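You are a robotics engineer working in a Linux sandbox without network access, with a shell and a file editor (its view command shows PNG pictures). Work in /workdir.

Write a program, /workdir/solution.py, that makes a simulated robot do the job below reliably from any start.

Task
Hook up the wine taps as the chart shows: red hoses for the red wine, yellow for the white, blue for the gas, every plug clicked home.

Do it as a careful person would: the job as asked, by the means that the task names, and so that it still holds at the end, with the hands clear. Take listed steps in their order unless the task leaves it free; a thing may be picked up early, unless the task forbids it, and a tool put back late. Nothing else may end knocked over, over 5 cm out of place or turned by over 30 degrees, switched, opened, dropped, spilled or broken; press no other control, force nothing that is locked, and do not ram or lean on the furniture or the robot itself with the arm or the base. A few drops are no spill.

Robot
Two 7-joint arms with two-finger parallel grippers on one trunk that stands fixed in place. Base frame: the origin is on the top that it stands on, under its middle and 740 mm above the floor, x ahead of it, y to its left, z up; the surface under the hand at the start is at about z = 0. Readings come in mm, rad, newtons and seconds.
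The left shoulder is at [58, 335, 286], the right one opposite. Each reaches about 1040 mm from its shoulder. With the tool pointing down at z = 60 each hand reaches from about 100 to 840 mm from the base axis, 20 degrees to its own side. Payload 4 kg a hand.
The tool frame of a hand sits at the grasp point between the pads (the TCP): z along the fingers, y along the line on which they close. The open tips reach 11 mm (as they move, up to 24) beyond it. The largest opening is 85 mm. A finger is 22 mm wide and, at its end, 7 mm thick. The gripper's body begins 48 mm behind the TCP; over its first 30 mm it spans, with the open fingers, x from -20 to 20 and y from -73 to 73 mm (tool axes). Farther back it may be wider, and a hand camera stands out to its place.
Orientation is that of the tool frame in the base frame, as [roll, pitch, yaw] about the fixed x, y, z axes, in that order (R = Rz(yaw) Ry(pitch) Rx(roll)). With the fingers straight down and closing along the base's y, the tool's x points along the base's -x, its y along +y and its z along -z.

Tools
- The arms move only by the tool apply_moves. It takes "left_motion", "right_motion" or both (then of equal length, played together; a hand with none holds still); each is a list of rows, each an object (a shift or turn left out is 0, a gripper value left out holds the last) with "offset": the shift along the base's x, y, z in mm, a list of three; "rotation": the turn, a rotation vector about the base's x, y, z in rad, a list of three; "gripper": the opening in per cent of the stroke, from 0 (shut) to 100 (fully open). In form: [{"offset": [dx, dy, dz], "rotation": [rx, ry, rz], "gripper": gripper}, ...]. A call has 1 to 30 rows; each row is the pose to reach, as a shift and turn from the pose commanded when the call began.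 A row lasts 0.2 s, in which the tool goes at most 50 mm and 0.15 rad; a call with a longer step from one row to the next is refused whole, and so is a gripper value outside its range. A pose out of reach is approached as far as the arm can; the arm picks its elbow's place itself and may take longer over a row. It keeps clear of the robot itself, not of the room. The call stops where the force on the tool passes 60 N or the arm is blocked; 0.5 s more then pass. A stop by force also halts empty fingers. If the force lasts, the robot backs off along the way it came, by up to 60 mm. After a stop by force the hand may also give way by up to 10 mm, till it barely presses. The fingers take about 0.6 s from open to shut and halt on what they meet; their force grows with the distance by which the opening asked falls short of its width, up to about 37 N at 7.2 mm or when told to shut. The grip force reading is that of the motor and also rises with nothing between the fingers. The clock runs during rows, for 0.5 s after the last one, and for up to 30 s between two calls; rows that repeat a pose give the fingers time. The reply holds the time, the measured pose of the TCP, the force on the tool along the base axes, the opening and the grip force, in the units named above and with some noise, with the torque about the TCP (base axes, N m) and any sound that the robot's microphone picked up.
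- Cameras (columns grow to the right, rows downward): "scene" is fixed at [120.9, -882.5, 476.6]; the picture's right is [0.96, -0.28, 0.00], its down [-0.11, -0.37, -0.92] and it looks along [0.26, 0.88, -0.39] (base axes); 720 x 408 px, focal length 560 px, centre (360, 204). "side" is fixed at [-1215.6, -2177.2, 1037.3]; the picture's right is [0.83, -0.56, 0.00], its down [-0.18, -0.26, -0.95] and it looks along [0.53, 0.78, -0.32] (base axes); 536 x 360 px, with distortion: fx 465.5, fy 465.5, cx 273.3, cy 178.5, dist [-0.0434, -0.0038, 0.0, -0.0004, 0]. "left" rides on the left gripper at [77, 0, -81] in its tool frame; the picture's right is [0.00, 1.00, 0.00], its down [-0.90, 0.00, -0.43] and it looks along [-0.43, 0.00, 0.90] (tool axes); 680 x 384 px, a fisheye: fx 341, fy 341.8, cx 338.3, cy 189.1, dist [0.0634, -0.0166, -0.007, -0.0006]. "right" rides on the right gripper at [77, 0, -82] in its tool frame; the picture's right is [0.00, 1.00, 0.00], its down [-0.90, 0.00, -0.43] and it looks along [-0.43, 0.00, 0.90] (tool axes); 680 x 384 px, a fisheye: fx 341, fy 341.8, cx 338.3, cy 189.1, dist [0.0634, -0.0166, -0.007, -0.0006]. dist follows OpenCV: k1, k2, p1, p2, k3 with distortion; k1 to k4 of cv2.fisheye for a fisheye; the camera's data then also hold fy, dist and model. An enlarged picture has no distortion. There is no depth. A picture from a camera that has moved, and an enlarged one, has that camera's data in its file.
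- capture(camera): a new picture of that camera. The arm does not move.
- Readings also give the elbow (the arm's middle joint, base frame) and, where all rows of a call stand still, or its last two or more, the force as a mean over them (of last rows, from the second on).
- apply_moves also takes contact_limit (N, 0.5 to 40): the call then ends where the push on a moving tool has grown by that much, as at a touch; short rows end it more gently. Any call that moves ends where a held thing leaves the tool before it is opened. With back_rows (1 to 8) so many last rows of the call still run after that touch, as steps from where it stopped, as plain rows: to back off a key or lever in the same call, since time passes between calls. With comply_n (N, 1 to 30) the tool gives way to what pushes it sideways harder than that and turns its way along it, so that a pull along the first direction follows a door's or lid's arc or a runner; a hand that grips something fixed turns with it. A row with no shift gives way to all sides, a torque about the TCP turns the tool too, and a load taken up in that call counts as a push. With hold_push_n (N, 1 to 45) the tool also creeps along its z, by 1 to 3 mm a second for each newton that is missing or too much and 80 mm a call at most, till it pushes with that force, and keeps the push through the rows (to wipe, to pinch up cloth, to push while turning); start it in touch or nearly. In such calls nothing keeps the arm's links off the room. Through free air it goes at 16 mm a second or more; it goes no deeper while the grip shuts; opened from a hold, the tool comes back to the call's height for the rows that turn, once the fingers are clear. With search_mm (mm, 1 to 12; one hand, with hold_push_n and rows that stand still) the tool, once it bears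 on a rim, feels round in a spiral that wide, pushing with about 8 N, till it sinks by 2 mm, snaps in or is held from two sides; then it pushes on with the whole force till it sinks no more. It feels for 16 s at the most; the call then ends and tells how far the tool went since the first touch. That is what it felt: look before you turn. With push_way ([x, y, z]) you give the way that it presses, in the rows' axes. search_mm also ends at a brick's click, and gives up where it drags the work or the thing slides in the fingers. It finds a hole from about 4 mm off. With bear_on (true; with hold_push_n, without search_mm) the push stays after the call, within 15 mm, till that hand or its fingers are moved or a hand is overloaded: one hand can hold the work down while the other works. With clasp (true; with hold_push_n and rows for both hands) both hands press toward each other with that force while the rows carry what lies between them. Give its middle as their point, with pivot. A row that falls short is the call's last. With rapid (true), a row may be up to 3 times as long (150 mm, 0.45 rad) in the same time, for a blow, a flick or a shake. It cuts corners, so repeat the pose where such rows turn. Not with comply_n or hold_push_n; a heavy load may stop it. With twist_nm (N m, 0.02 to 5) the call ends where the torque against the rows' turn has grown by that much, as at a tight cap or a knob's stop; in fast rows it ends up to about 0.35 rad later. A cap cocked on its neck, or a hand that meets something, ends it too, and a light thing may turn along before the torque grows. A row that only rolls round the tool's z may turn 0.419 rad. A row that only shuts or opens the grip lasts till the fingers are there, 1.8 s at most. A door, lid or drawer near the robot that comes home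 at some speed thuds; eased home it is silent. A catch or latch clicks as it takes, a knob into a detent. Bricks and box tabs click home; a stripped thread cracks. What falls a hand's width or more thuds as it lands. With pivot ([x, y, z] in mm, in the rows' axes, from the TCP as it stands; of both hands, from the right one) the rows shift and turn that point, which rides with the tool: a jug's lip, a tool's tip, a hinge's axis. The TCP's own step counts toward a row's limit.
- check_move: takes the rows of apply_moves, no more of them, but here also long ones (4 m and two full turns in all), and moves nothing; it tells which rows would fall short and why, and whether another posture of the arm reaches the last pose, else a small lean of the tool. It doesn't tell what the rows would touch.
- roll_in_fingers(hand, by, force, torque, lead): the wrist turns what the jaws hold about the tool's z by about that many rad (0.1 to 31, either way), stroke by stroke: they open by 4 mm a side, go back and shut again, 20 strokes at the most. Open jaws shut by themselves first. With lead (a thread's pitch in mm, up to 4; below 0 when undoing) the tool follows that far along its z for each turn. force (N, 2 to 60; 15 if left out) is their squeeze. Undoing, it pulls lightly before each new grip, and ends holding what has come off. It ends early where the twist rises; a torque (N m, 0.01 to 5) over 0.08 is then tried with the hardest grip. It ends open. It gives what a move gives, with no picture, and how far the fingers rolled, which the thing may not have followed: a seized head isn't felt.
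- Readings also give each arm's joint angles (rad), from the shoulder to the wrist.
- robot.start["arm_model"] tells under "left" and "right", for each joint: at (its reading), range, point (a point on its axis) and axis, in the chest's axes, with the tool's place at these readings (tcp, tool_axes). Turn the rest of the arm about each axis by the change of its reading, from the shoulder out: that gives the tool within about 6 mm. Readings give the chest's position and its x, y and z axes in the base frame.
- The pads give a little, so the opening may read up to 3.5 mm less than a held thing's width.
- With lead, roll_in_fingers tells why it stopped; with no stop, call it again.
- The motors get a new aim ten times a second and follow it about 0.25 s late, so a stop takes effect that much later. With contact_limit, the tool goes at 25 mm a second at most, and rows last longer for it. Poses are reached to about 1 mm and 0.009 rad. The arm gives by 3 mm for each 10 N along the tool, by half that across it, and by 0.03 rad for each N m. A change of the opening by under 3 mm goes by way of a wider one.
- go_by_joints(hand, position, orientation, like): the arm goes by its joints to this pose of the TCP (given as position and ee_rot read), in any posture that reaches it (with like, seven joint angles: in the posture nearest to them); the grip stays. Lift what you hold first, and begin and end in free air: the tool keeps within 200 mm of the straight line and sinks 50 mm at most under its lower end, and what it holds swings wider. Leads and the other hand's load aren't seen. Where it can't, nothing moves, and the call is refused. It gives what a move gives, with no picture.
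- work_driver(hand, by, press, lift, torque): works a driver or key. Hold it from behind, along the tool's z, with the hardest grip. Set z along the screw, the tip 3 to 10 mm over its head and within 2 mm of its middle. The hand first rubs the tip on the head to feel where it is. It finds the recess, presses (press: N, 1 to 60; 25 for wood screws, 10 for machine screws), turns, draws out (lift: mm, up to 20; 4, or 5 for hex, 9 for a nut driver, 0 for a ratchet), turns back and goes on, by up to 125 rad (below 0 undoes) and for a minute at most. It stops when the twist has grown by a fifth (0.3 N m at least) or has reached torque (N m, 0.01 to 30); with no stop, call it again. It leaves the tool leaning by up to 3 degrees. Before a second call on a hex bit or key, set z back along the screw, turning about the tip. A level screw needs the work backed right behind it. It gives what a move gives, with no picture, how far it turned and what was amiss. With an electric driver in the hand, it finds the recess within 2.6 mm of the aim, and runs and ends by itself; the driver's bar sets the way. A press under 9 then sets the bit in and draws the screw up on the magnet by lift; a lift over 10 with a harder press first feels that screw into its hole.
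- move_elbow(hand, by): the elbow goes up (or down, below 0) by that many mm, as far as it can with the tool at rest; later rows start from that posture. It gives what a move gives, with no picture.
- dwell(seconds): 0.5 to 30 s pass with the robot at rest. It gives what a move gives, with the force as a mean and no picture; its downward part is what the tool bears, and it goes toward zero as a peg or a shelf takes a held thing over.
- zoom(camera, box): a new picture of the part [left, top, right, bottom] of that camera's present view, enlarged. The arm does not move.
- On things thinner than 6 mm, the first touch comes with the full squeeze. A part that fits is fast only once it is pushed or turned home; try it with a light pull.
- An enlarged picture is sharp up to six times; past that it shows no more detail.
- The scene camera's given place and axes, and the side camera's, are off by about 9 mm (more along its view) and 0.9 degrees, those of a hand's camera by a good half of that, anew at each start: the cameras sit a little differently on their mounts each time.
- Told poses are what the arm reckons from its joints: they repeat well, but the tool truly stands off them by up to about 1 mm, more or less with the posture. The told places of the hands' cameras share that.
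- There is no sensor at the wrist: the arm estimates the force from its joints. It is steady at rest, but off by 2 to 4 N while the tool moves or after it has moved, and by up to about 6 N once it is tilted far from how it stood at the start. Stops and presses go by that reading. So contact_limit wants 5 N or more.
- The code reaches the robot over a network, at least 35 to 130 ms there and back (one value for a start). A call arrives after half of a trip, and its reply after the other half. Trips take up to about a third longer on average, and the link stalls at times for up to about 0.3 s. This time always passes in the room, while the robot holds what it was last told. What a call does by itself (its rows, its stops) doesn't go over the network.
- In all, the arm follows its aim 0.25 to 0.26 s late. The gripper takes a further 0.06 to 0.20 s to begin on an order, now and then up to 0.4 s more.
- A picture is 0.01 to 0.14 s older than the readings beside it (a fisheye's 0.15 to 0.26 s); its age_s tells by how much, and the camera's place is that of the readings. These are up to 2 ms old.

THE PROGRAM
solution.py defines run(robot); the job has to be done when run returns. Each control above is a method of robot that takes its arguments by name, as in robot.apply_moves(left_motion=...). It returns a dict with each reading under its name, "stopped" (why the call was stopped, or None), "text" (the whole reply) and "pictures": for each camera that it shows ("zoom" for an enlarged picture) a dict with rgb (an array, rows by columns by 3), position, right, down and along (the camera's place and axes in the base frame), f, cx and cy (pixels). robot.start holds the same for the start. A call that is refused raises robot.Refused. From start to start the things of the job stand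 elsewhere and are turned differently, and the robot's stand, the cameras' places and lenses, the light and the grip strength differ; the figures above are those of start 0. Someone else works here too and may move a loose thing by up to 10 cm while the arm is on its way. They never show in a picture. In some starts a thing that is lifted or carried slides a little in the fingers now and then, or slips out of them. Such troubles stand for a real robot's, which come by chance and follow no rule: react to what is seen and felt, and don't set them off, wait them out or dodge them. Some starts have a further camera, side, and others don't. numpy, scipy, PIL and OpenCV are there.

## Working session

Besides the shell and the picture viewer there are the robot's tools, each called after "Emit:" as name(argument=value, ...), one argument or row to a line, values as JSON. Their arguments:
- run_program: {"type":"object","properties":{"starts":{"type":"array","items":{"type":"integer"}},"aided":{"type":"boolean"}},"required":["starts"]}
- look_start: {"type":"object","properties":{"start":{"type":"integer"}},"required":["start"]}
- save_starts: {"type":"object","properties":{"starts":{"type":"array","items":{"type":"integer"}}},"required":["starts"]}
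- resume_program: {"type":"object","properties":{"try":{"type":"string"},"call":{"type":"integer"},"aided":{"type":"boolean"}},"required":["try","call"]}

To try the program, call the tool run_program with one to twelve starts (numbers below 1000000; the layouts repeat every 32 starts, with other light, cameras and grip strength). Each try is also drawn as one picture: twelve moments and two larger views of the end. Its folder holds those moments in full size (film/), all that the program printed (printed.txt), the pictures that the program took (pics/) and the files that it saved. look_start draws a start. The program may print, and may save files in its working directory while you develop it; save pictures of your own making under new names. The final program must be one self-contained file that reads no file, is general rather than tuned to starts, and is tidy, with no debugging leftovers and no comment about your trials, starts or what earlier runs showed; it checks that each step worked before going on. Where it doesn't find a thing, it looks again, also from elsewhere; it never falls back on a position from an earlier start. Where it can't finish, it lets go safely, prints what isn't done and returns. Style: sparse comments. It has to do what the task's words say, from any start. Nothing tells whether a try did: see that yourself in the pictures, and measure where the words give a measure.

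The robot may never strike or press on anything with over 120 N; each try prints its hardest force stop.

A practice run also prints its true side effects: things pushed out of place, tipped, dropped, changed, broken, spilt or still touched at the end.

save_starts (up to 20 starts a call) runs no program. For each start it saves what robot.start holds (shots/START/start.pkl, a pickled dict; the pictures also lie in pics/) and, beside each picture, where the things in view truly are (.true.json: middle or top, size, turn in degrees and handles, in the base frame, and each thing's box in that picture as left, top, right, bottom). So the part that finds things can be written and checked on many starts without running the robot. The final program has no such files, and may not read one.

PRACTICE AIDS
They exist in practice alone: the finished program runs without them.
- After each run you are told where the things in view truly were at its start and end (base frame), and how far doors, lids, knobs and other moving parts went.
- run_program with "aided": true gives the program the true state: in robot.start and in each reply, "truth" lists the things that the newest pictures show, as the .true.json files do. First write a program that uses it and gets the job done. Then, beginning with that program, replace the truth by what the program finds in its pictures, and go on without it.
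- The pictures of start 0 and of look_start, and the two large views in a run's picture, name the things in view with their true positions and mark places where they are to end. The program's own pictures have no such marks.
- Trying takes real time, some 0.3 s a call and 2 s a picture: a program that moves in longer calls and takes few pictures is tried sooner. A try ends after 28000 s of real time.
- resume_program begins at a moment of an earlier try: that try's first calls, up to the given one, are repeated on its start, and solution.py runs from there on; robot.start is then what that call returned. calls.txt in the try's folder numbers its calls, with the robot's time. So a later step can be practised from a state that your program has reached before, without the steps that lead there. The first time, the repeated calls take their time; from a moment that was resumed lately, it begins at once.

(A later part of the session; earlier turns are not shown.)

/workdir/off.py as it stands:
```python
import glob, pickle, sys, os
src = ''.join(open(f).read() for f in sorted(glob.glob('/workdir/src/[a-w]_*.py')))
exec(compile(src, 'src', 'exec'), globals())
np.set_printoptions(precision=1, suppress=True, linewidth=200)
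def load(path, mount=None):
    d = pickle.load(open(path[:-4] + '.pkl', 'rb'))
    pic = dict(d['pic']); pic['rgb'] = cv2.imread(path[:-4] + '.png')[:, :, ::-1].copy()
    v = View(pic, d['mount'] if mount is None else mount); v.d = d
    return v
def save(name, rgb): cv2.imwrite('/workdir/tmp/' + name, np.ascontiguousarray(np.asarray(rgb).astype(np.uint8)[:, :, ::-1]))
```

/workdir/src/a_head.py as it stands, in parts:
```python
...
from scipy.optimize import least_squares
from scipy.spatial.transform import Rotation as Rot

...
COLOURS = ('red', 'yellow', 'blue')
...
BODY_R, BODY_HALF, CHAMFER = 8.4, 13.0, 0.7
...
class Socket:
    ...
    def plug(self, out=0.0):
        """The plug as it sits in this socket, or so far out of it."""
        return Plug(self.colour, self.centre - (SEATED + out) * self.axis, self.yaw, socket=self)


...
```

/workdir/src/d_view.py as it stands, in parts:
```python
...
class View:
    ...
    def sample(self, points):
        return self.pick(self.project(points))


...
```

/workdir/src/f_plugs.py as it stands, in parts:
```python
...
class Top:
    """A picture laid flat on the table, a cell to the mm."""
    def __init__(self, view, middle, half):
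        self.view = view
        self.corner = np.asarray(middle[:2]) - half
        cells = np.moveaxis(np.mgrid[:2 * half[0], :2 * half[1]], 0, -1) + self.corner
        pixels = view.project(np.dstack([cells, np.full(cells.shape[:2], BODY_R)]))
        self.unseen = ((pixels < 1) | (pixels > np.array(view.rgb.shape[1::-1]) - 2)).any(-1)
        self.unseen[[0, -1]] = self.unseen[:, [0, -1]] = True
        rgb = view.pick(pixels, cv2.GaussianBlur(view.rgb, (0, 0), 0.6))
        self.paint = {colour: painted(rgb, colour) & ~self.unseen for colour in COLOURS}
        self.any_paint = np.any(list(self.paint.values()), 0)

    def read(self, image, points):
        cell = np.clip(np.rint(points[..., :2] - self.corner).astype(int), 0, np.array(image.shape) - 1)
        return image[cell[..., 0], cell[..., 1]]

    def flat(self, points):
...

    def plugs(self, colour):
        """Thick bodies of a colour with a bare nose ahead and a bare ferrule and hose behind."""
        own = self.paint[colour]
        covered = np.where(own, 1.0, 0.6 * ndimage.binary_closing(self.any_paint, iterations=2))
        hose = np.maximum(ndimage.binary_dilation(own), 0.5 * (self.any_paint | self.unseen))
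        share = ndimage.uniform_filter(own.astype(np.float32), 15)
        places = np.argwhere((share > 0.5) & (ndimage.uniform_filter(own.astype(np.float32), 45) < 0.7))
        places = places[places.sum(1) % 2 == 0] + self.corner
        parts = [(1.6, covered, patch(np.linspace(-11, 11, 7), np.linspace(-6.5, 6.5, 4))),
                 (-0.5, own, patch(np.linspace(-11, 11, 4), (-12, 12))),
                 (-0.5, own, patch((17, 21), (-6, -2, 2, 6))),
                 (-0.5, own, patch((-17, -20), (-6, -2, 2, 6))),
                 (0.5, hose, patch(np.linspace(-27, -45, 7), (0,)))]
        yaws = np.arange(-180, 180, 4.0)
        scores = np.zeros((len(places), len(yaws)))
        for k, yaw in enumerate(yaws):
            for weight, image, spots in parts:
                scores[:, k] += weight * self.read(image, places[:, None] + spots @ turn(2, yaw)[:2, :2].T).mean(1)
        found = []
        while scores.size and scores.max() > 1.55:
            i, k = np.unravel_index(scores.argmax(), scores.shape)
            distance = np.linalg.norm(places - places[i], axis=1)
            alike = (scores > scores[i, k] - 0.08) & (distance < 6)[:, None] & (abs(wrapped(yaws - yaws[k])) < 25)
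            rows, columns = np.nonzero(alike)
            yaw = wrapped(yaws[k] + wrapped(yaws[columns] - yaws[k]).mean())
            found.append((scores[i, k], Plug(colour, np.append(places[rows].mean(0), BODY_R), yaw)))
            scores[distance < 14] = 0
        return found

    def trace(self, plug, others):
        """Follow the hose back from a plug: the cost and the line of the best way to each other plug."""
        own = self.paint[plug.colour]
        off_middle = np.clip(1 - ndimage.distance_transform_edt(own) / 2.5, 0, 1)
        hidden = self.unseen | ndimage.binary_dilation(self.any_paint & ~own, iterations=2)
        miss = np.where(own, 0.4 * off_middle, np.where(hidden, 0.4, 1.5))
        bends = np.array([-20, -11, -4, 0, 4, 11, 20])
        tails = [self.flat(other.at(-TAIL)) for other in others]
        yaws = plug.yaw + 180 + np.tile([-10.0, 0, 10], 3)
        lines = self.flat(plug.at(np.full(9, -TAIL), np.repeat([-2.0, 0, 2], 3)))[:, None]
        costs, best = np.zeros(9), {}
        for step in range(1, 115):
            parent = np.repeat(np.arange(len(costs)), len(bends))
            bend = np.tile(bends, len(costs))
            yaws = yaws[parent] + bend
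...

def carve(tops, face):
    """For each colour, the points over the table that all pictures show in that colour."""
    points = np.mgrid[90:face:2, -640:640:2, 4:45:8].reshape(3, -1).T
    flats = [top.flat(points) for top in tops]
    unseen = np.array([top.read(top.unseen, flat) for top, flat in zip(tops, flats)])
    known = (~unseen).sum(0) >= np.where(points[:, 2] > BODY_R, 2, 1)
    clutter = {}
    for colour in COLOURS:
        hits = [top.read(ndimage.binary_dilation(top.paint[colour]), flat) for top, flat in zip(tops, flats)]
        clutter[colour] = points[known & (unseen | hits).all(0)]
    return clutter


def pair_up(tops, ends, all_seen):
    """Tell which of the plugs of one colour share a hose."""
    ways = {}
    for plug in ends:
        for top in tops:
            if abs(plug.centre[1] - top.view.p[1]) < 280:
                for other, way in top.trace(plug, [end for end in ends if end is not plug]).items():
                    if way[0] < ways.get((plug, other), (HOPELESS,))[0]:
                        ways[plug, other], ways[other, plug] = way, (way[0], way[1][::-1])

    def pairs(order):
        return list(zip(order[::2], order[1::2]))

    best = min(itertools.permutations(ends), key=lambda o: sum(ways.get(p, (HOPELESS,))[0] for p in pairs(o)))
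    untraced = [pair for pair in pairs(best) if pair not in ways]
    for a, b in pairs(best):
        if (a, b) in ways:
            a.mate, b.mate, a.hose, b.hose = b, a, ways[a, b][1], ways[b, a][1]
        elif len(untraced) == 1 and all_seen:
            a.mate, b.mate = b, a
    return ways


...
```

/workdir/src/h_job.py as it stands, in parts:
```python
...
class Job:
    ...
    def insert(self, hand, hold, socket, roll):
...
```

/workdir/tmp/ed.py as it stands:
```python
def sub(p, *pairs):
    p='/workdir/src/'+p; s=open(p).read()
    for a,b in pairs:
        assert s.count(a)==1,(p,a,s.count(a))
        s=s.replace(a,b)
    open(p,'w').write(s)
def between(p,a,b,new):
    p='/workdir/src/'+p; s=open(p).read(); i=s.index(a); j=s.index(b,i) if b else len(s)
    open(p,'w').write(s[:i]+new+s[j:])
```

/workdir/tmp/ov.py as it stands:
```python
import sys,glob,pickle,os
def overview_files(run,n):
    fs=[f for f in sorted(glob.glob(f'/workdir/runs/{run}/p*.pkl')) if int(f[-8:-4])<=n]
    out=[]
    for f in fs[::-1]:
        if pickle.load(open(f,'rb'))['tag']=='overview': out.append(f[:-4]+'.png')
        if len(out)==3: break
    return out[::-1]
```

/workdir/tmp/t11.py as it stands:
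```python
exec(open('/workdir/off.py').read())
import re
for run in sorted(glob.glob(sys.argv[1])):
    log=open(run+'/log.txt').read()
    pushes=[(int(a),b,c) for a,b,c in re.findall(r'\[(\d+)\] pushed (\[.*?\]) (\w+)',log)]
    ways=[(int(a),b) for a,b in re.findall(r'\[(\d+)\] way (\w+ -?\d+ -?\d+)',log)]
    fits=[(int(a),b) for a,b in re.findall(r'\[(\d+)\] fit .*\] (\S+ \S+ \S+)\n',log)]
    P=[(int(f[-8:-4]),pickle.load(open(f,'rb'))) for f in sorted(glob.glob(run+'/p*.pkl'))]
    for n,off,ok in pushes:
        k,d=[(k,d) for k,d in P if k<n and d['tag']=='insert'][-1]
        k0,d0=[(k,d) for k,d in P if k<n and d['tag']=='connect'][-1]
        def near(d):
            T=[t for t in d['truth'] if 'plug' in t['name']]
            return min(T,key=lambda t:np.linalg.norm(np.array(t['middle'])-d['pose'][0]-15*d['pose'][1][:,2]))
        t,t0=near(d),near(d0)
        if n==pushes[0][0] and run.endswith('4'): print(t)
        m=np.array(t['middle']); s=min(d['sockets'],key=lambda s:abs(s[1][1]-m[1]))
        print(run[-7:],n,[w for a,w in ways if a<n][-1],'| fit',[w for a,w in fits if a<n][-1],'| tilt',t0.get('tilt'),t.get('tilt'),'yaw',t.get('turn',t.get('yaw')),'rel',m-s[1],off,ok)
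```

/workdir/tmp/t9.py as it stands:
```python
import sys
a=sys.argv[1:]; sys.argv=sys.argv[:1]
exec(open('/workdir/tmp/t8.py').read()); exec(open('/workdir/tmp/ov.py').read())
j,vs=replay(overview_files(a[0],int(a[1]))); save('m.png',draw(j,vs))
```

```bash
cd /workdir && sed -i "s/'middle'/'centre'/g; s/if n==pushes\[0\]\[0\] and run.endswith('4'): print(t)/pass/" tmp/t11.py && timeout 100 python3 tmp/t11.py 'runs/011_*' | cut -c1-260 | awk 'NR<3 || /False/ || NR%3==0'
```

```text
start10 65 right 15 0 | fit 2.4 0.0 0.96 | tilt 90 90 yaw -90.0 rel [-40.7   0.2   0. ] [ 0.9 -0.5  0.4] True
start10 125 left 15 0 | fit 10.3 0.0 0.96 | tilt 90 90 yaw -90.0 rel [-40.3   1.3   0. ] [ 1.1 -0.4  0.8] True
start10 159 right 15 0 | fit 1.3 0.0 0.96 | tilt 90 90 yaw -90.0 rel [-40.1   0.1   0. ] [ 0.2 -0.3  0.4] True
start10 385 right 25 0 | fit 32.9 0.0 0.96 | tilt 90 90 yaw -89.0 rel [-40.7   0.    0. ] [1.  0.  0.7] True
start10 559 left 15 0 | fit -4.2 0.0 0.93 | tilt 90 90 yaw -90.0 rel [-40.7   0.3   1. ] [ 1.2 -0.7  0. ] True
start12 121 right 15 0 | fit -11.5 0.0 0.96 | tilt 90 90 yaw -91.0 rel [-42.5   0.1   0. ] [1.  0.8 0.7] True
start12 258 left 10 0 | fit -32.4 0.0 0.96 | tilt 87 87 yaw -90.0 rel [-40.6  -0.1   1. ] [-4.9  1.6  1.3] False
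start12 264 left 10 0 | fit -32.4 0.0 0.96 | tilt 87 87 yaw -90.0 rel [-41.6  -1.1   1. ] [-5.1  2.1  2. ] False
start12 327 left 15 -15 | fit -20.0 0.0 0.94 | tilt 90 90 yaw -91.0 rel [-39.7   0.    1. ] [-1.6  1.6  0.6] True
start14 62 right 15 0 | fit -8.5 0.0 0.96 | tilt 90 90 yaw -90.0 rel [-41.    0.5   0. ] [0.5 0.4 0.5] True
start14 192 right 15 0 | fit -15.1 0.0 0.96 | tilt 90 90 yaw -90.0 rel [-39.9  -0.6   0. ] [0.6 0.4 0.7] True
start14 449 left 20 -15 | fit -50.3 0.0 0.86 | tilt 90 91 yaw -90.0 rel [-41.1  -0.3   1. ] [ 1.7  0.5 -0.1] True
start14 874 right 15 0 | fit -51.9 -1.2 0.96 | tilt 88 89 yaw -90.0 rel [-42.9   0.3   1. ] [ 2.6  0.5 -0.1] True
start15 155 left 15 0 | fit -26.6 0.0 0.94 | tilt 90 90 yaw -90.0 rel [-41.2   0.3   0. ] [-2.3  0.3  0.5] True
start15 374 right 15 0 | fit -84.6 0.0 0.88 | tilt 90 91 yaw -90.0 rel [-41.6  -0.1   0. ] [-2.8 -1.1  1. ] True
start15 409 right 10 -15 | fit -77.9 0.0 0.86 | tilt 85 85 yaw -91.0 rel [-41.4   0.7   1. ] [-5.2  0.4  1.4] False
start15 414 right 10 -15 | fit -77.9 0.0 0.86 | tilt 85 86 yaw -91.0 rel [-41.4   1.7   1. ] [-5.9 -0.1  2.3] False
start15 421 right 10 -15 | fit -77.9 0.0 0.86 | tilt 85 86 yaw -90.0 rel [-41.4   1.7   0. ] [-5.1 -0.2  1.4] False
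start15 472 right 10 -15 | fit -69.6 0.0 0.97 | tilt 90 90 yaw -90.0 rel [-41.4   0.7   0. ] [-3.4 -0.2  2.2] False
start15 512 left 15 0 | fit 64.8 -8.7 0.96 | tilt 82 91 yaw -90.0 rel [-42.4   0.1  -1. ] [-1.   0.1  0.9] True
_start4 87 left 15 0 | fit -5.5 0.0 0.97 | tilt 90 90 yaw -90.0 rel [-40.4   0.4   0. ] [ 1.4 -0.7  0.1] True
_start4 148 left 15 0 | fit 13.6 0.0 0.96 | tilt 85 88 yaw -89.0 rel [-40.3  -0.6   1. ] [-2.2 -0.5  0.5] False
_start4 153 left 15 0 | fit 13.6 0.0 0.96 | tilt 85 87 yaw -89.0 rel [-41.3   0.4   1. ] [-3.1 -0.7  1.6] False
_start4 158 left 15 0 | fit 13.6 0.0 0.96 | tilt 85 89 yaw -90.0 rel [-41.3   0.4   1. ] [ 2.2 -0.8 -0.8] True
_start4 284 left 25 30 | fit 56.8 0.0 0.97 | tilt 90 90 yaw -91.0 rel [-41.2   2.7   0. ] [ 7.8 -3.1 -0. ] True
_start4 740 left 15 -15 | fit -21.0 0.0 0.97 | tilt 90 90 yaw -90.0 rel [-39.5   0.1   0. ] [-0.1 -0.6  0.5] True
_start4 1037 left 20 0 | fit 6.0 0.0 0.96 | tilt 87 87 yaw -89.0 rel [-41.3   0.4   2. ] [-2.1 -1.5  1.2] False
_start4 1043 left 20 0 | fit 6.0 0.0 0.96 | tilt 87 89 yaw -90.0 rel [-41.3  -0.6   0. ] [-2.6 -1.3  1.5] False
_start5 103 right 15 0 | fit -17.0 0.0 0.96 | tilt 90 90 yaw -90.0 rel [-42.2  -0.1   1. ] [1.2 1.1 0.5] True
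_start5 232 left 15 -15 | fit -9.2 0.0 0.96 | tilt 90 90 yaw -89.0 rel [-42.7  -0.9   1. ] [0.3 0.8 0.6] True
_start5 891 left 15 0 | fit 80.2 0.0 0.96 | tilt 90 94 yaw -90.0 rel [-41.7   0.1   2. ] [ 0.2  0.7 -0.6] True
_start8 65 right 15 0 | fit 3.5 0.0 0.96 | tilt 90 90 yaw -90.0 rel [-41.5  -0.4   0. ] [ 1.6 -1.2  0.6] True
_start8 267 right 20 -15 | fit -31.3 0.0 0.96 | tilt 90 90 yaw -90.0 rel [-40.8  -0.8   0. ] [ 0.5 -1.5  0.4] True
_start8 559 right 15 0 | fit 22.2 0.0 0.94 | tilt 90 90 yaw -90.0 rel [-41.6  -0.2   1. ] [ 1.9 -1.   0.3] True
_start9 202 right 25 0 | fit -4.5 0.0 0.96 | tilt 90 91 yaw -91.0 rel [-40.8  -0.2   0. ] [ 3.8 -1.3 -0.1] True
_start9 308 left 15 0 | fit 41.9 0.0 0.97 | tilt 90 90 yaw -89.0 rel [-40.9   0.2   0. ] [-2.3 -1.6  1.7] False
_start9 566 left 20 0 | fit -50.4 -5.4 0.93 | tilt 84 90 yaw -90.0 rel [-41.7  -0.    1. ] [-1.4 -1.1  0.2] False
_start9 572 left 20 0 | fit -50.4 -5.4 0.93 | tilt 84 88 yaw -90.0 rel [-42.7  -0.    2. ] [-3.2 -1.   1.8] False
```

```bash
cd /workdir && grep -E "^\[(40[5-9]|41[0-4]|47[0-9])\]" runs/011_start15/calls_full.txt | sed 's/q=\[[^]]*\]//' | cut -c1-520; sed -n 405,411p runs/011_start15/calls.txt | cut -c1-200; cat tmp/t7.py tmp/t4.py | head -50
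```

```text
[405] t=650.8 apply_moves right contact_limit=10 p=[368.0, -318.7, 62.8] rpy=[-2.876, 0.173, -3.1] F=[0.2, -2.6, -2.8] w=16.8 g=35.4  
[406] t=651.9 dwell None  
[407] t=651.9 zoom right box=[244, 186, 408, 351] 
[408] t=652.9 apply_moves right  p=[382.0, -318.1, 63.4] rpy=[-2.876, 0.173, -3.1] F=[1.6, -0.2, -0.4] w=16.8 g=35.7  
[409] t=660.9 apply_moves right hold_push_n=20 search_mm=6 p=[393.5, -317.1, 64.4] rpy=[-2.857, 0.145, -3.115] F=[-2.0, -1.2, -2.2] w=16.8 g=36.4  the right tool went since the first touch: [5.7, 0.7, 0.6] | stopped in row 5 (right hand): it sank and bears again, or is held from two sides; the commanded pose is now the measured one
[410] t=662.4 apply_moves right  p=[368.2, -317.5, 63.3] rpy=[-2.876, 0.166, -3.107] F=[0.7, -0.8, -1.9] w=16.8 g=35.9  
[411] t=663.5 dwell None  
[412] t=663.5 zoom right box=[241, 186, 405, 350] 
[413] t=664.5 apply_moves right  p=[382.5, -317.7, 66.1] rpy=[-2.876, 0.164, -3.107] F=[-0.4, -0.5, -0.8] w=16.8 g=35.8  
[414] t=668.1 apply_moves right hold_push_n=20 search_mm=6 p=[393.2, -318.1, 65.5] rpy=[-2.882, 0.121, -3.107] F=[-1.6, -0.4, -1.6] w=16.8 g=35.4  the right tool went since the first touch: [5.0, -0.2, 0.8] | stopped in row 5 (right hand): it sank and bears again, or is held from two sides; the commanded pose is now the measured one
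[470] t=756.2 zoom right box=[243, 188, 407, 352] 
[471] t=757.2 apply_moves right  p=[381.2, -317.9, 63.0] rpy=[-2.88, 0.161, -3.096] F=[-0.4, -0.6, -1.3] w=16.8 g=35.4  
[472] t=768.0 apply_moves right hold_push_n=20 search_mm=6 p=[395.7, -317.8, 65.7] rpy=[-2.867, 0.075, -3.106] F=[0.5, 0.7, -0.9] w=16.8 g=35.5  the right tool went since the first touch: [5.8, 0.4, 2.1] | stopped in row 5 (right hand): it sank and bears again, or is held from two sides; the commanded pose is now the measured one
[473] t=769.6 apply_moves right  p=[366.8, -318.3, 63.9] rpy=[-2.876, 0.166, -3.091] F=[0.4, 0.9, -0.2] w=16.8 g=36.1  
[474] t=770.7 dwell None  
[475] t=770.7 zoom right box=[244, 187, 407, 350] 
[476] t=771.7 apply_moves right  p=[381.4, -318.1, 66.2] rpy=[-2.876, 0.164, -3.093] F=[-1.2, -1.3, -2.3] w=16.8 g=35.7  
[477] t=775.6 apply_moves right hold_push_n=20 search_mm=6 p=[396.6, -318.4, 65.1] rpy=[-2.884, 0.117, -3.103] F=[-2.2, -2.0, -1.7] w=16.8 g=35.8  the right tool went since the first touch: [8.7, 0.0, 0.8] | heard: snap | stopped in row 5 (right hand): it sank and bears again, or is held from two sides; the commanded pose is now the measured one
[478] t=776.9 apply_moves right  p=[396.8, -318.3, 65.3] rpy=[-2.882, 0.113, -3.103] F=[-1.3, -1.6, 0.3] w=29.3 g=0.0  
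[479] t=778.7 apply_moves right contact_limit=8 p=[391.6, -318.0, 95.3] rpy=[-2.882, 0.113, -3.103] F=[0.2, -1.1, -0.8] w=29.3 g=0.1  
405 650.8 s apply_moves
406 651.9 s dwell
407 652.0 s zoom
408 652.9 s apply_moves
409 660.9 s apply_moves
410 662.4 s apply_moves
411 663.5 s dwell
exec(open('/workdir/tmp/t4.py').read().split('if __name__')[0])
D=list(closeups('runs/010_start*'))
for _ in (0,):
    E=[]
    for vs,p,q,f in D:
        p.centre[2]=8.4; g,share=fit_plug(vs,p); E.append((g.pitch+90-q['tilt'],g.centre[2]-8.5,share))
    E=np.array(E); print(BODY_HALF,CHAMFER,BODY_R,np.median(E,0).round(2),np.percentile(abs(E-np.median(E,0)),80,0).round(2),E[5],E[[4,10,23,27,31],0])
vs,p,q,f=D[5]; g,share=fit_plug(vs,p); tiles=[]
for v in vs:
    im=v.rgb.copy(); e,_=outline_edges(v,g,2.0)
    cv2.polylines(im,[cv2.convexHull(v.project(rims(g)).astype(np.float32)).astype(np.int32)],True,(0,255,0),1)
    for x in e: cv2.circle(im,(int(x[0]+.5),int(x[1]+.5)),2,(255,255,255),-1)
    tiles.append(im[160:520,190:490])
save('m.png',np.hstack(tiles))
exec(open('/workdir/off.py').read())
def closeups(pat):
    for d in sorted(glob.glob(pat)):
        fs=[f for f in sorted(glob.glob(d+'/p*.pkl')) if pickle.load(open(f,'rb'))['tag']=='look_closely']
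        for a,b in zip(fs[::2],fs[1::2]):
            vs=[load(a),load(b)]; c=vs[1].hit([340.,340.],BODY_R*UP)
            q=min([q for q in vs[1].d['truth'] if 'plug' in q['name']],key=lambda q:np.linalg.norm(q['centre']-c))
            yaw=wrapped(q['yaw']+90); yaw=wrapped(yaw+180) if abs(yaw)>110 else yaw
            yield vs,Plug(q['name'].split()[0],np.array(q['centre'])-1.5*heading(yaw),yaw),q,b
if __name__=='__main__':
  tiles=[]
  for vs,p,q,f in closeups('runs/010_start4'):
    p.centre[2]=8.5
    g,share=fit_plug(vs,p)
    for v in vs:
        im=v.rgb.copy(); e,_=outline_edges(v,g,2.0)
        cv2.polylines(im,[cv2.convexHull(v.project(rims(p)).astype(np.float32)).astype(np.int32)],True,(0,255,0),1)
        for x in e: cv2.circle(im,(int(x[0]+.5),int(x[1]+.5)),2,(255,255,255),-1)
        tiles.append(im[160:520,190:490])
  save('m.png',np.vstack([np.hstack(tiles[i:i+4]) for i in (2,12)]))
```

```bash
cd /workdir && cat > tmp/t12.py <<'EOF'
exec(open('/workdir/off.py').read())
import re
rows=[]
for run in sorted(glob.glob(sys.argv[1])):
    L=[l for l in open(run+'/calls_full.txt')]
    g=lambda l,k: np.array(eval(re.search(k+r'=(\[.*?\])',l).group(1)))
    for a,b in zip(L,L[1:]):
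        if 'search_mm' in b:
            dR=Rot.from_euler('xyz',g(b,'rpy'))*Rot.from_euler('xyz',g(a,'rpy')).inv()
            t=[float(re.search(r't=(\S+)',l).group(1)) for l in (a,b)]
            went=re.search(r'first touch: (\[.*?\])',b)
            rows.append((('snap' in b),np.degrees(dR.as_rotvec()),g(b,' p')-g(a,' p'),round(t[1]-t[0],1),went and went.group(1),run[-7:],b[:6], re.search(r' g=(\S+)',b).group(1)))
for r in rows[::4]+[r for r in rows if not r[0]]: print(*r)
EOF
timeout 100 python3 tmp/t12.py 'runs/011_*'
```

```text
True [-0.8  3.   0.6] [17.5 -0.6  0.6] 4.7 [6.9, 0.0, 0.9] start10 [65] t 24.7
True [-1.5  2.3 -0.3] [17.1  0.1  0.8] 4.0 [7.0, 0.4, 0.9] start10 [347]  25.0
True [ 0.2  2.5 -0.3] [18.3 -0.8 -0.1] 3.4 [10.0, -0.1, 0.4] start10 [559]  24.9
True [-0.2  2.4  0.3] [17.1  0.8  1.2] 3.5 [9.9, 0.1, 0.8] start12 [157]  32.0
True [2.  2.6 0.3] [16.1  1.2  4.3] 4.3 [13.2, 1.1, 3.1] start12 [269]  31.7
True [-1.   2.6  0.3] [17.2  1.   1.1] 4.5 [7.1, 0.4, 0.9] start14 [62] t 34.7
True [ 1.   2.9 -0. ] [18.9 -0.3  0.6] 3.7 [9.9, -0.3, 0.4] start14 [230]  34.6
True [ 1.7  3.9 -1.8] [17.9  0.5  1.3] 9.1 [7.2, 0.2, 1.5] start14 [583]  34.9
True [0.7 1.9 0.5] [14.8  0.   0.5] 3.0 [9.4, -0.5, 0.7] start15 [155]  35.2
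False [-1.1  1.6 -1. ] [11.5  1.   1. ] 8.0 [5.7, 0.7, 0.6] start15 [409]  36.4
True [ 0.3  2.7 -0.5] [15.2 -0.3 -1.1] 3.9 [8.7, 0.0, 0.8] start15 [477]  35.8
True [0.3 3.2 0.2] [18.2 -0.6  0.4] 4.4 [7.7, -0.5, 0.3] _start4 [87] t 21.0
True [-1.3  3.4 -0.2] [17.6  0.1  1. ] 4.4 [7.6, 0.5, 0.9] _start4 [210]  20.7
True [ 0.6  2.9 -0.3] [18.6 -1.4  0.7] 4.4 [7.5, -0.3, 0.7] _start4 [397]  21.1
False [1.3 3.7 0.4] [14.4 -1.3 -1.3] 3.4 [8.3, -1.0, 0.9] _start4 [1043] 20.9
True [1.8 4.2 0.2] [18.7  0.3  0.5] 4.5 [8.2, -0.4, 0.8] _start5 [160]  30.7
True [1.3 2.1 0.3] [18.4  0.6 -0.9] 3.4 [9.6, -0.4, 0.6] _start5 [417]  30.4
True [-1.2  2.4 -0.3] [17.8 -0.2  1.1] 3.5 [9.9, 0.1, 0.8] _start8 [65] t 34.8
True [-0.2  2.8 -0.4] [17.9 -0.8  1. ] 4.4 [7.3, 0.0, 0.6] _start8 [324]  35.1
True [ 0.5  2.6 -0.9] [18.4 -1.3  0.4] 4.3 [7.1, 0.0, 0.8] _start9 [166]  24.4
False [2.2 4.7 1.5] [15.6 -2.4  2.2] 16.3 [5.0, -1.6, 2.5] _start9 [308]  24.2
False [0.7 3.5 0.2] [14.4 -1.1 -0.3] 3.4 [7.4, -0.6, 0.8] _start9 [572]  24.8
False [0.8 2.2 0.1] [11.5  1.4  1.4] 3.1 [5.0, -0.1, 0.8] start12 [258]  31.8
False [-0.6  3.9 -0.9] [12.3  2.3 -0.7] 10.0 [5.8, 0.7, 1.4] start12 [264]  32.1
False [-1.1  1.6 -1. ] [11.5  1.   1. ] 8.0 [5.7, 0.7, 0.6] start15 [409]  36.4
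False [0.3 2.5 0. ] [10.7 -0.4 -0.6] 3.6 [5.0, -0.2, 0.8] start15 [414]  35.4
False [-0.2  1.6 -0.2] [11.9  0.2  4.5] 4.9 [9.4, 0.0, 4.1] start15 [421]  35.8
False [-0.9  4.9 -0.7] [14.5  0.1  2.7] 10.8 [5.8, 0.4, 2.1] start15 [472]  35.5
False [ 0.4  1.7 -0.6] [14.2 -0.8  0.7] 3.2 [5.6, -0.1, 0.5] _start4 [148]  20.6
False [ 0.   5.4 -1.4] [15.1 -0.4 -0.8] 10.4 [6.1, 0.4, 1.1] _start4 [153]  20.7
False [-1.   4.8  1.7] [15.5 -1.1  1.7] 11.6 [6.6, -0.8, 1.2] _start4 [1037] 20.8
False [1.3 3.7 0.4] [14.4 -1.3 -1.3] 3.4 [8.3, -1.0, 0.9] _start4 [1043] 20.9
False [2.2 4.7 1.5] [15.6 -2.4  2.2] 16.3 [5.0, -1.6, 2.5] _start9 [308]  24.2
False [ 0.5  2.2 -0.1] [14.5 -0.5  0.4] 3.3 [6.0, -0.5, 0.9] _start9 [566]  25.4
False [0.7 3.5 0.2] [14.4 -1.1 -0.3] 3.4 [7.4, -0.6, 0.8] _start9 [572]  24.8
```

```bash
cd /workdir && f() { grep -E "^\[($2)\]" runs/$1/calls_full.txt | sed 's/q=\[[^]]*\]//' | cut -c1-330; echo; }; f 011_start4 '99[6-9]|100[0-3]'; f 011_start12 '51[1-9]|52[0-4]'; f 011_start14 '74[2-9]|75[0-4]'
```

```text
[996] t=1484.2 apply_moves left  p=[206.6, -80.2, 47.6] rpy=[3.14, -0.174, 3.115] F=[1.6, -1.6, 1.4] w=17.3 g=0.0  
[997] t=1485.7 apply_moves left contact_limit=9 p=[206.2, -79.5, 25.6] rpy=[3.14, -0.174, 3.115] F=[1.7, -1.4, 0.9] w=17.3 g=0.1  
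[998] t=1486.9 apply_moves left  p=[206.2, -79.4, 25.6] rpy=[3.14, -0.174, 3.115] F=[1.5, -1.9, 1.2] w=5.1 g=20.6  
[999] t=1492.6 apply_moves left contact_limit=7 p=[173.1, 26.6, 28.7] rpy=[-3.138, -0.169, 3.116] F=[6.1, -4.5, 1.7] w=5.1 g=21.1  
[1000] t=1494.2 apply_moves left  p=[173.5, 26.5, 29.1] rpy=[-3.134, -0.164, 3.117] F=[4.2, -2.8, 0.9] w=22.7 g=0.0  
[1001] t=1497.1 apply_moves left contact_limit=8 p=[166.9, 27.1, 85.5] rpy=[-3.138, -0.167, 3.114] F=[6.2, -4.2, -0.5] w=22.4 g=0.0  
[1002] t=1499.0 apply_moves left  p=[219.9, 28.2, 299.9] rpy=[3.14, -0.173, 3.116] F=[1.0, -1.9, 0.2] w=23.0 g=0.1  heard: pop, thud, thud
[1003] t=1500.3 apply_moves left  p=[220.0, 28.1, 299.8] rpy=[3.14, -0.173, 3.117] F=[1.2, -1.4, 0.9] w=84.8 g=0.0  

[511] t=782.5 apply_moves left  p=[255.9, -341.0, 25.2] rpy=[-3.14, 0.0, -3.134] F=[-0.1, 1.5, 1.3] w=5.2 g=31.5  stops so far: 1, the hardest at 60 N
[512] t=786.1 apply_moves left contact_limit=7 p=[207.6, -376.0, 25.7] rpy=[-3.141, 0.0, -3.134] F=[-0.1, 0.6, -0.4] w=5.2 g=31.6  stops so far: 1, the hardest at 60 N
[513] t=787.3 apply_moves left  p=[207.7, -375.8, 26.5] rpy=[-3.141, 0.0, -3.134] F=[-0.2, 0.9, -0.6] w=23.1 g=0.0  stops so far: 1, the hardest at 60 N
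[514] t=789.3 apply_moves left contact_limit=8 p=[204.4, -375.9, 61.6] rpy=[-3.141, 0.0, -3.134] F=[0.9, 0.5, 0.3] w=23.1 g=0.0  left hand out of reach, approached as far as the arm can: row 4 (row 4: the arm would meet the robot's body; short by 4.0 mm and 0.0 rad) | stops so far: 1, the hardest at 60 N
[515] t=791.2 apply_moves left contact_limit=12 p=[207.8, -375.7, 30.2] rpy=[-3.141, 0.0, -3.134] F=[0.0, 1.8, 0.5] w=23.1 g=0.0  stops so far: 1, the hardest at 60 N
[516] t=792.2 apply_moves left  p=[207.7, -375.7, 30.2] rpy=[-3.141, 0.0, -3.134] F=[0.1, 1.7, 0.6] w=50.4 g=0.1  stops so far: 1, the hardest at 60 N
[517] t=794.2 apply_moves left contact_limit=8 p=[204.1, -375.1, 62.6] rpy=[-3.141, 0.0, -3.134] F=[0.0, 1.6, -1.5] w=50.4 g=0.0  left hand out of reach, approached as far as the arm can: row 4 (row 4: the arm would meet the robot's body; short by 5.0 mm and 0.0 rad) | stops so far: 1, the hardest at 60 N
[518] t=796.0 apply_moves left contact_limit=12 p=[207.7, -376.8, 30.3] rpy=[3.142, 0.0, 3.14] F=[0.0, 2.2, -1.6] w=50.4 g=0.1  stops so far: 1, the hardest at 60 N
[519] t=797.2 apply_moves left  p=[207.7, -376.7, 30.3] rpy=[3.142, 0.0, 3.14] F=[-0.1, 2.6, -1.8] w=10.4 g=0.1  stops so far: 1, the hardest at 60 N
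[520] t=799.6 apply_moves left contact_limit=8 p=[204.0, -376.3, 70.1] rpy=[3.142, 0.0, 3.14] F=[0.7, 0.7, -0.9] w=10.4 g=0.1  left hand out of reach, approached as far as the arm can: row 5 (row 5: the arm would meet the robot's body; short by 6.0 mm and 0.0 rad) | stops so far: 1, the hardest at 60 N
[521] t=801.7 apply_moves left contact_limit=12 p=[207.5, -376.1, 30.1] rpy=[3.14, 0.0, -3.135] F=[-2.1, 1.5, -0.1] w=10.4 g=0.1  stops so far: 1, the hardest at 60 N
[522] t=803.1 apply_moves left  p=[207.4, -376.1, 30.3] rpy=[3.14, 0.0, -3.135] F=[-2.1, 1.7, -0.4] w=69.9 g=0.0  stops so far: 1, the hardest at 60 N
[523] t=803.8 apply_moves left  p=[203.8, -376.3, 35.7] rpy=[3.14, 0.0, -3.135] F=[-0.3, 0.8, -0.4] w=69.9 g=0.1  left hand out of reach, approached as far as the arm can: row 1 (row 1: the arm would meet the robot's body; short by 27.0 mm and 0.0 rad) | stops so far: 1, the hardest at 60 N
[524] t=804.8 apply_moves left  p=[203.9, -376.4, 35.9] rpy=[3.14, 0.0, -3.135] F=[-0.6, 0.6, -0.5] w=84.8 g=0.1  stops so far: 1, the hardest at 60 N

[742] t=1142.7 apply_moves right  p=[230.5, 257.5, 24.7] rpy=[-3.138, 0.002, 2.559] F=[0.1, 0.0, 2.5] w=5.3 g=34.9  
[743] t=1146.0 apply_moves right contact_limit=7 p=[205.1, 302.9, 25.8] rpy=[3.14, -0.002, 2.557] F=[-0.4, 0.6, 1.9] w=5.3 g=35.1  
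[744] t=1147.2 apply_moves right  p=[205.3, 303.0, 26.1] rpy=[3.14, -0.002, 2.557] F=[-0.6, 0.8, 1.0] w=23.1 g=0.0  
[745] t=1148.0 apply_moves right contact_limit=8 p=[204.0, 302.9, 29.6] rpy=[3.14, -0.004, 2.559] F=[0.1, 1.5, 0.7] w=23.1 g=0.0  right hand out of reach, approached as far as the arm can: row 1 (row 1: the arm would meet the robot's body; short by 6.0 mm and 0.0 rad)
[746] t=1148.8 apply_moves right contact_limit=12 p=[205.7, 302.7, 30.7] rpy=[-3.137, 0.002, 2.559] F=[-0.3, 1.3, -0.8] w=23.1 g=0.1  
[747] t=1150.0 apply_moves right  p=[205.6, 302.8, 30.6] rpy=[-3.137, 0.002, 2.559] F=[-0.7, 0.6, 0.2] w=50.4 g=0.0  
[748] t=1151.1 apply_moves right contact_limit=8 p=[204.6, 302.4, 39.2] rpy=[-3.137, 0.002, 2.559] F=[0.1, 0.4, -0.6] w=50.4 g=0.1  right hand out of reach, approached as far as the arm can: row 2 (row 2: the arm would meet the robot's body; short by 9.0 mm and 0.0 rad)
[749] t=1152.1 apply_moves right contact_limit=12 p=[205.9, 302.7, 31.3] rpy=[3.138, -0.004, 2.559] F=[0.0, 0.3, 0.6] w=50.4 g=0.0  
[750] t=1153.2 apply_moves right  p=[205.9, 302.5, 31.0] rpy=[3.14, -0.004, 2.559] F=[0.2, 0.3, 0.5] w=10.3 g=0.0  
[751] t=1154.1 apply_moves right contact_limit=8 p=[204.9, 302.5, 34.1] rpy=[3.138, -0.004, 2.559] F=[-0.3, -0.7, 0.4] w=10.3 g=0.0  right hand out of reach, approached as far as the arm can: row 1 (row 1: the arm would meet the robot's body; short by 6.0 mm and 0.0 rad)
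[752] t=1154.8 apply_moves right contact_limit=12 p=[205.2, 302.8, 30.2] rpy=[3.14, 0.005, 2.564] F=[-1.2, -0.2, 1.2] w=10.3 g=0.2  
[753] t=1156.2 apply_moves right  p=[204.8, 302.7, 30.2] rpy=[3.14, 0.005, 2.562] F=[-0.7, 2.1, 0.3] w=70.4 g=0.1  
[754] t=1157.0 apply_moves right  p=[204.8, 302.7, 30.2] rpy=[3.14, 0.005, 2.562] F=[-0.8, 2.0, 0.2] w=70.4 g=0.1  right hand out of reach, approached as far as the arm can: row 1 (row 1: the arm would meet the robot's body; short by 34.0 mm and 0.0 rad)
```

```bash
cd /workdir && timeout 200 python3 tmp/t9.py 011_start4 988 | tail -3; cp tmp/m.png tmp/m1.png; timeout 200 python3 tmp/t9.py 011_start4 1079 | tail -3; python3 - <<'EOF'
exec(open('/workdir/off.py').read()); exec(open('/workdir/tmp/ov.py').read())
a=cv2.imread('tmp/m1.png')[:360,400:]
v=load(overview_files('011_start4',1079)[0]); w=load(overview_files('011_start4',1079)[-1]); v=v if v.p[1]<w.p[1] else w
x,y=np.meshgrid(np.arange(460,100,-1.),np.arange(120,-520,-1.),indexing='ij')
b=v.sample(np.dstack([x,y,np.full_like(y,8.5)]))[:,:,::-1]
cv2.imwrite('tmp/m.png',np.hstack([a,b]))
EOF
```

```text
choice y [320. -95.] 8 -290 228
-> shift yellow [319.7 -94.9   8.4] [232.  -84.3] left 0 [-36.   0.   2.]
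time 3.5 0.4
yellow [ 400. -271.]0 [ 430. -329.]-41 0-1:10,390*
choice y [ 430. -329.] 5 -286 0Traceback (most recent call last):
  File "/workdir/tmp/t9.py", line 4, in <module>
    j,vs=replay(overview_files(a[0],int(a[1]))); save('m.png',draw(j,vs))
         ~~~~~~^^^^^^^^^^^^^^^^^^^^^^^^^^^^^^^^
  File "<string>", line 12, in replay
  File "src", line 1077, in next_step
Setback: no plug that could go in next was found
```

View /workdir/tmp/m.png

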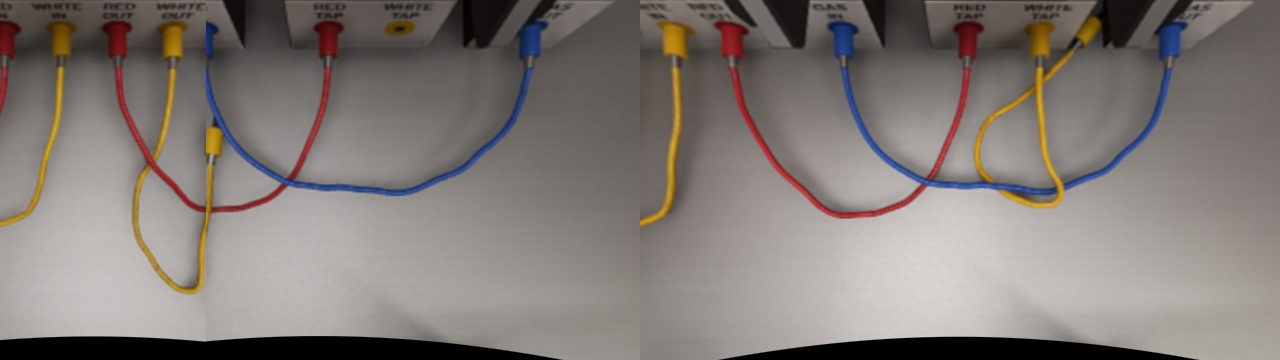

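```bash
cd /workdir && cp -r src src_011 && cat tmp/ed.py && cat > tmp/e1.py <<'EOF'
exec(open('/workdir/tmp/ed.py').read())
F='src/f_plugs.py'
between(F,'def carve(tops, face):','def pair_up(','''def relief(top, others, colour):
    """Points on all that a picture shows in a colour, each at the height at which the other pictures agree."""
    heights = np.arange(4.0, 50, 2)
    cells = np.argwhere(top.paint[colour][::2, ::2]) * 2 + top.corner
    points = np.array([top.raised(cells, z) for z in heights])
    cost = np.zeros(points.shape[:2])
    for other in others:
        flat = other.flat(points)
        unlike = np.minimum(abs(other.read(other.depth[colour], flat) - top.read(top.depth[colour], cells)), 5)
        cost += np.where(other.read(other.hidden[colour], flat), 2.0, unlike)
    near = KDTree(cells).query(cells, 25, distance_upper_bound=9)[1]
    pooled = np.pad(cost, ((0, 0), (0, 1)))[:, near].sum(2) / (near < len(cells)).sum(1)
    return points[(pooled + 0.012 * heights[:, None]).argmin(0), np.arange(len(cells))]


''')
sub(F,('''        self.any_paint = np.any(list(self.paint.values()), 0)
''','''        self.any_paint = np.any(list(self.paint.values()), 0)
        self.depth = {colour: ndimage.distance_transform_edt(own) - ndimage.distance_transform_edt(~own)
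                      for colour, own in self.paint.items()}
        self.hidden = {colour: self.unseen | ndimage.binary_dilation(self.any_paint & ~own, iterations=2)
                       for colour, own in self.paint.items()}
'''),('''    def plugs(self, colour):''','''    def raised(self, cells, z):
        eye = self.view.p
        return eye + (np.insert(cells, 2, BODY_R, -1) - eye) * (eye[2] - z) / (eye[2] - BODY_R)

    def plugs(self, colour):'''),
('''        own = self.paint[plug.colour]
        off_middle = np.clip(1 - ndimage.distance_transform_edt(own) / 2.5, 0, 1)
        hidden = self.unseen | ndimage.binary_dilation(self.any_paint & ~own, iterations=2)
        miss = np.where(own, 0.4 * off_middle, np.where(hidden, 0.4, 1.5))
''','''        depth = self.depth[plug.colour]
        miss = np.where(depth > 0, 0.4 * np.maximum(1 - depth / 2.5, 0), np.where(self.hidden[plug.colour], 0.4, 1.5))
'''))
sub('src/a_head.py',('from scipy.spatial.transform','from scipy.spatial import KDTree\nfrom scipy.spatial.transform'))
EOF
python3 tmp/e1.py && cat > tmp/t13.py <<'EOF'
exec(open('/workdir/off.py').read()); exec(open('/workdir/tmp/ov.py').read()); import time
out=[]
for a in sys.argv[1:]:
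    run,n=a.split(':'); vs=[load(f) for f in overview_files('011_start'+run,int(n))]
    tops=[Top(v,(240,v.p[1]),np.array([230,480])) for v in vs]; t=time.time(); pts=[]
    ys=np.array([v.p[1] for v in vs])
    for c in COLOURS:
        for k,top in enumerate(tops):
            p=relief(top,[o for o in tops if o is not top],c)
            pts.append(p[abs(p[:,1:2]-ys).argmin(1)==k])
    pts=np.concatenate(pts); print(time.time()-t,len(pts))
    x,y=np.meshgrid(np.arange(440,120,-1.),np.arange(520,-520,-1.),indexing='ij'); P=np.dstack([x,y,np.full_like(y,8.5)])
    k=abs(y[...,None]-ys).argmin(-1); im=np.choose(k[...,None],[v.sample(P) for v in vs]); cl=np.zeros_like(im)
    for px,py,pz in pts[np.argsort(pts[:,2])]:
        if 120<px<440 and abs(py)<518: cl[int(440-px):int(442-px),int(520-py):int(522-py)]=cv2.applyColorMap(np.uint8([[pz*4.5+25]]),cv2.COLORMAP_JET)[0,0,::-1]
    out.append(np.hstack([im,cl]))
save('m.png',np.vstack(out))
EOF
timeout 200 python3 tmp/t13.py 4:410 4:297 8:376 5:452
```

```text
def sub(p, *pairs):
    p='/workdir/src/'+p; s=open(p).read()
    for a,b in pairs:
        assert s.count(a)==1,(p,a,s.count(a))
        s=s.replace(a,b)
    open(p,'w').write(s)
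def between(p,a,b,new):
    p='/workdir/src/'+p; s=open(p).read(); i=s.index(a); j=s.index(b,i) if b else len(s)
    open(p,'w').write(s[:i]+new+s[j:])Traceback (most recent call last):
  File "/workdir/tmp/e1.py", line 3, in <module>
    between(F,'def carve(tops, face):','def pair_up(','''def relief(top, others, colour):
    ~~~~~~~^^^^^^^^^^^^^^^^^^^^^^^^^^^^^^^^^^^^^^^^^^^^^^^^^^^^^^^^^^^^^^^^^^^^^^^^^^^^^^
        """Points on all that a picture shows in a colour, each at the height at which the other pictures agree."""
        ^^^^^^^^^^^^^^^^^^^^^^^^^^^^^^^^^^^^^^^^^^^^^^^^^^^^^^^^^^^^^^^^^^^^^^^^^^^^^^^^^^^^^^^^^^^^^^^^^^^^^^^^^^^
    ...<12 lines>...
    
    
    ''')
    ^^^^
  File "<string>", line 8, in between
FileNotFoundError: [Errno 2] No such file or directory: '/workdir/src/src/f_plugs.py'
python3.13: can't open file '/workdir/tmp/t13.py': [Errno 2] No such file or directory
```

View /workdir/tmp/m.png

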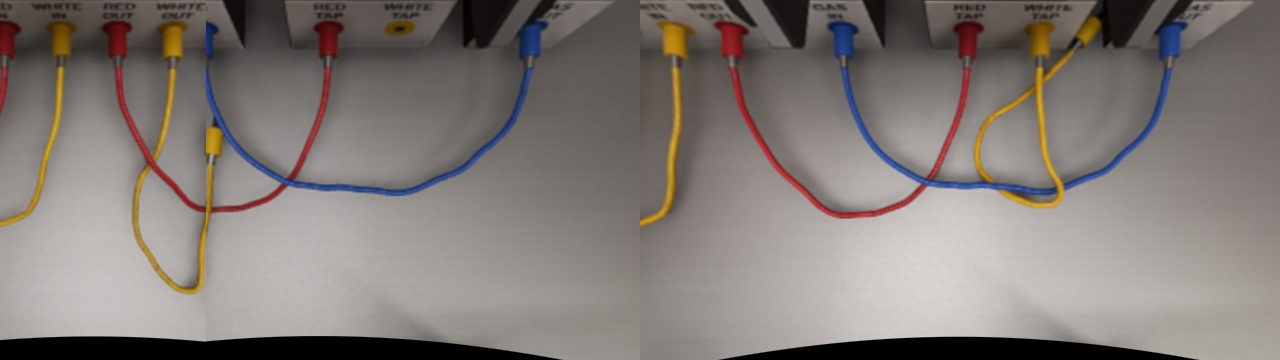

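```bash
cd /workdir && sed -i "s#'src/#'#g" tmp/e1.py && python3 tmp/e1.py && cat > tmp/t13.py <<'EOF'
exec(open('/workdir/off.py').read()); exec(open('/workdir/tmp/ov.py').read()); import time
out=[]
for a in sys.argv[1:]:
    run,n=a.split(':'); vs=[load(f) for f in overview_files(run if '_' in run else '011_start'+run,int(n))]
    tops=[Top(v,(240,v.p[1]),np.array([230,480])) for v in vs]; t=time.time(); pts=[]
    ys=np.array([v.p[1] for v in vs])
    for c in COLOURS:
        for k,top in enumerate(tops):
            p=relief(top,[o for o in tops if o is not top],c)
            pts.append(p[abs(p[:,1:2]-ys).argmin(1)==k])
    pts=np.concatenate(pts); print(time.time()-t,len(pts))
    x,y=np.meshgrid(np.arange(440,120,-1.),np.arange(500,-500,-1.),indexing='ij'); P=np.dstack([x,y,np.full_like(y,8.5)])
    k=abs(y[...,None]-ys).argmin(-1); im=np.choose(k[...,None],[v.sample(P) for v in vs]); cl=np.zeros_like(im)
    for px,py,pz in pts[np.argsort(pts[:,2])]:
        if 120<px<440 and abs(py)<498: cl[int(440-px):int(442-px),int(500-py):int(502-py)]=cv2.applyColorMap(np.uint8([[pz*4.5+25]]),cv2.COLORMAP_JET)[0,0,::-1]
    out.append(np.hstack([im,cl]))
save('m.png',np.vstack(out))
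EOF
timeout 200 python3 tmp/t13.py 4:410 4:297 8:376 5:452
```

```text
0.10705161094665527 5498
0.10688352584838867 5447
0.11845541000366211 5099
0.12328648567199707 5823
```

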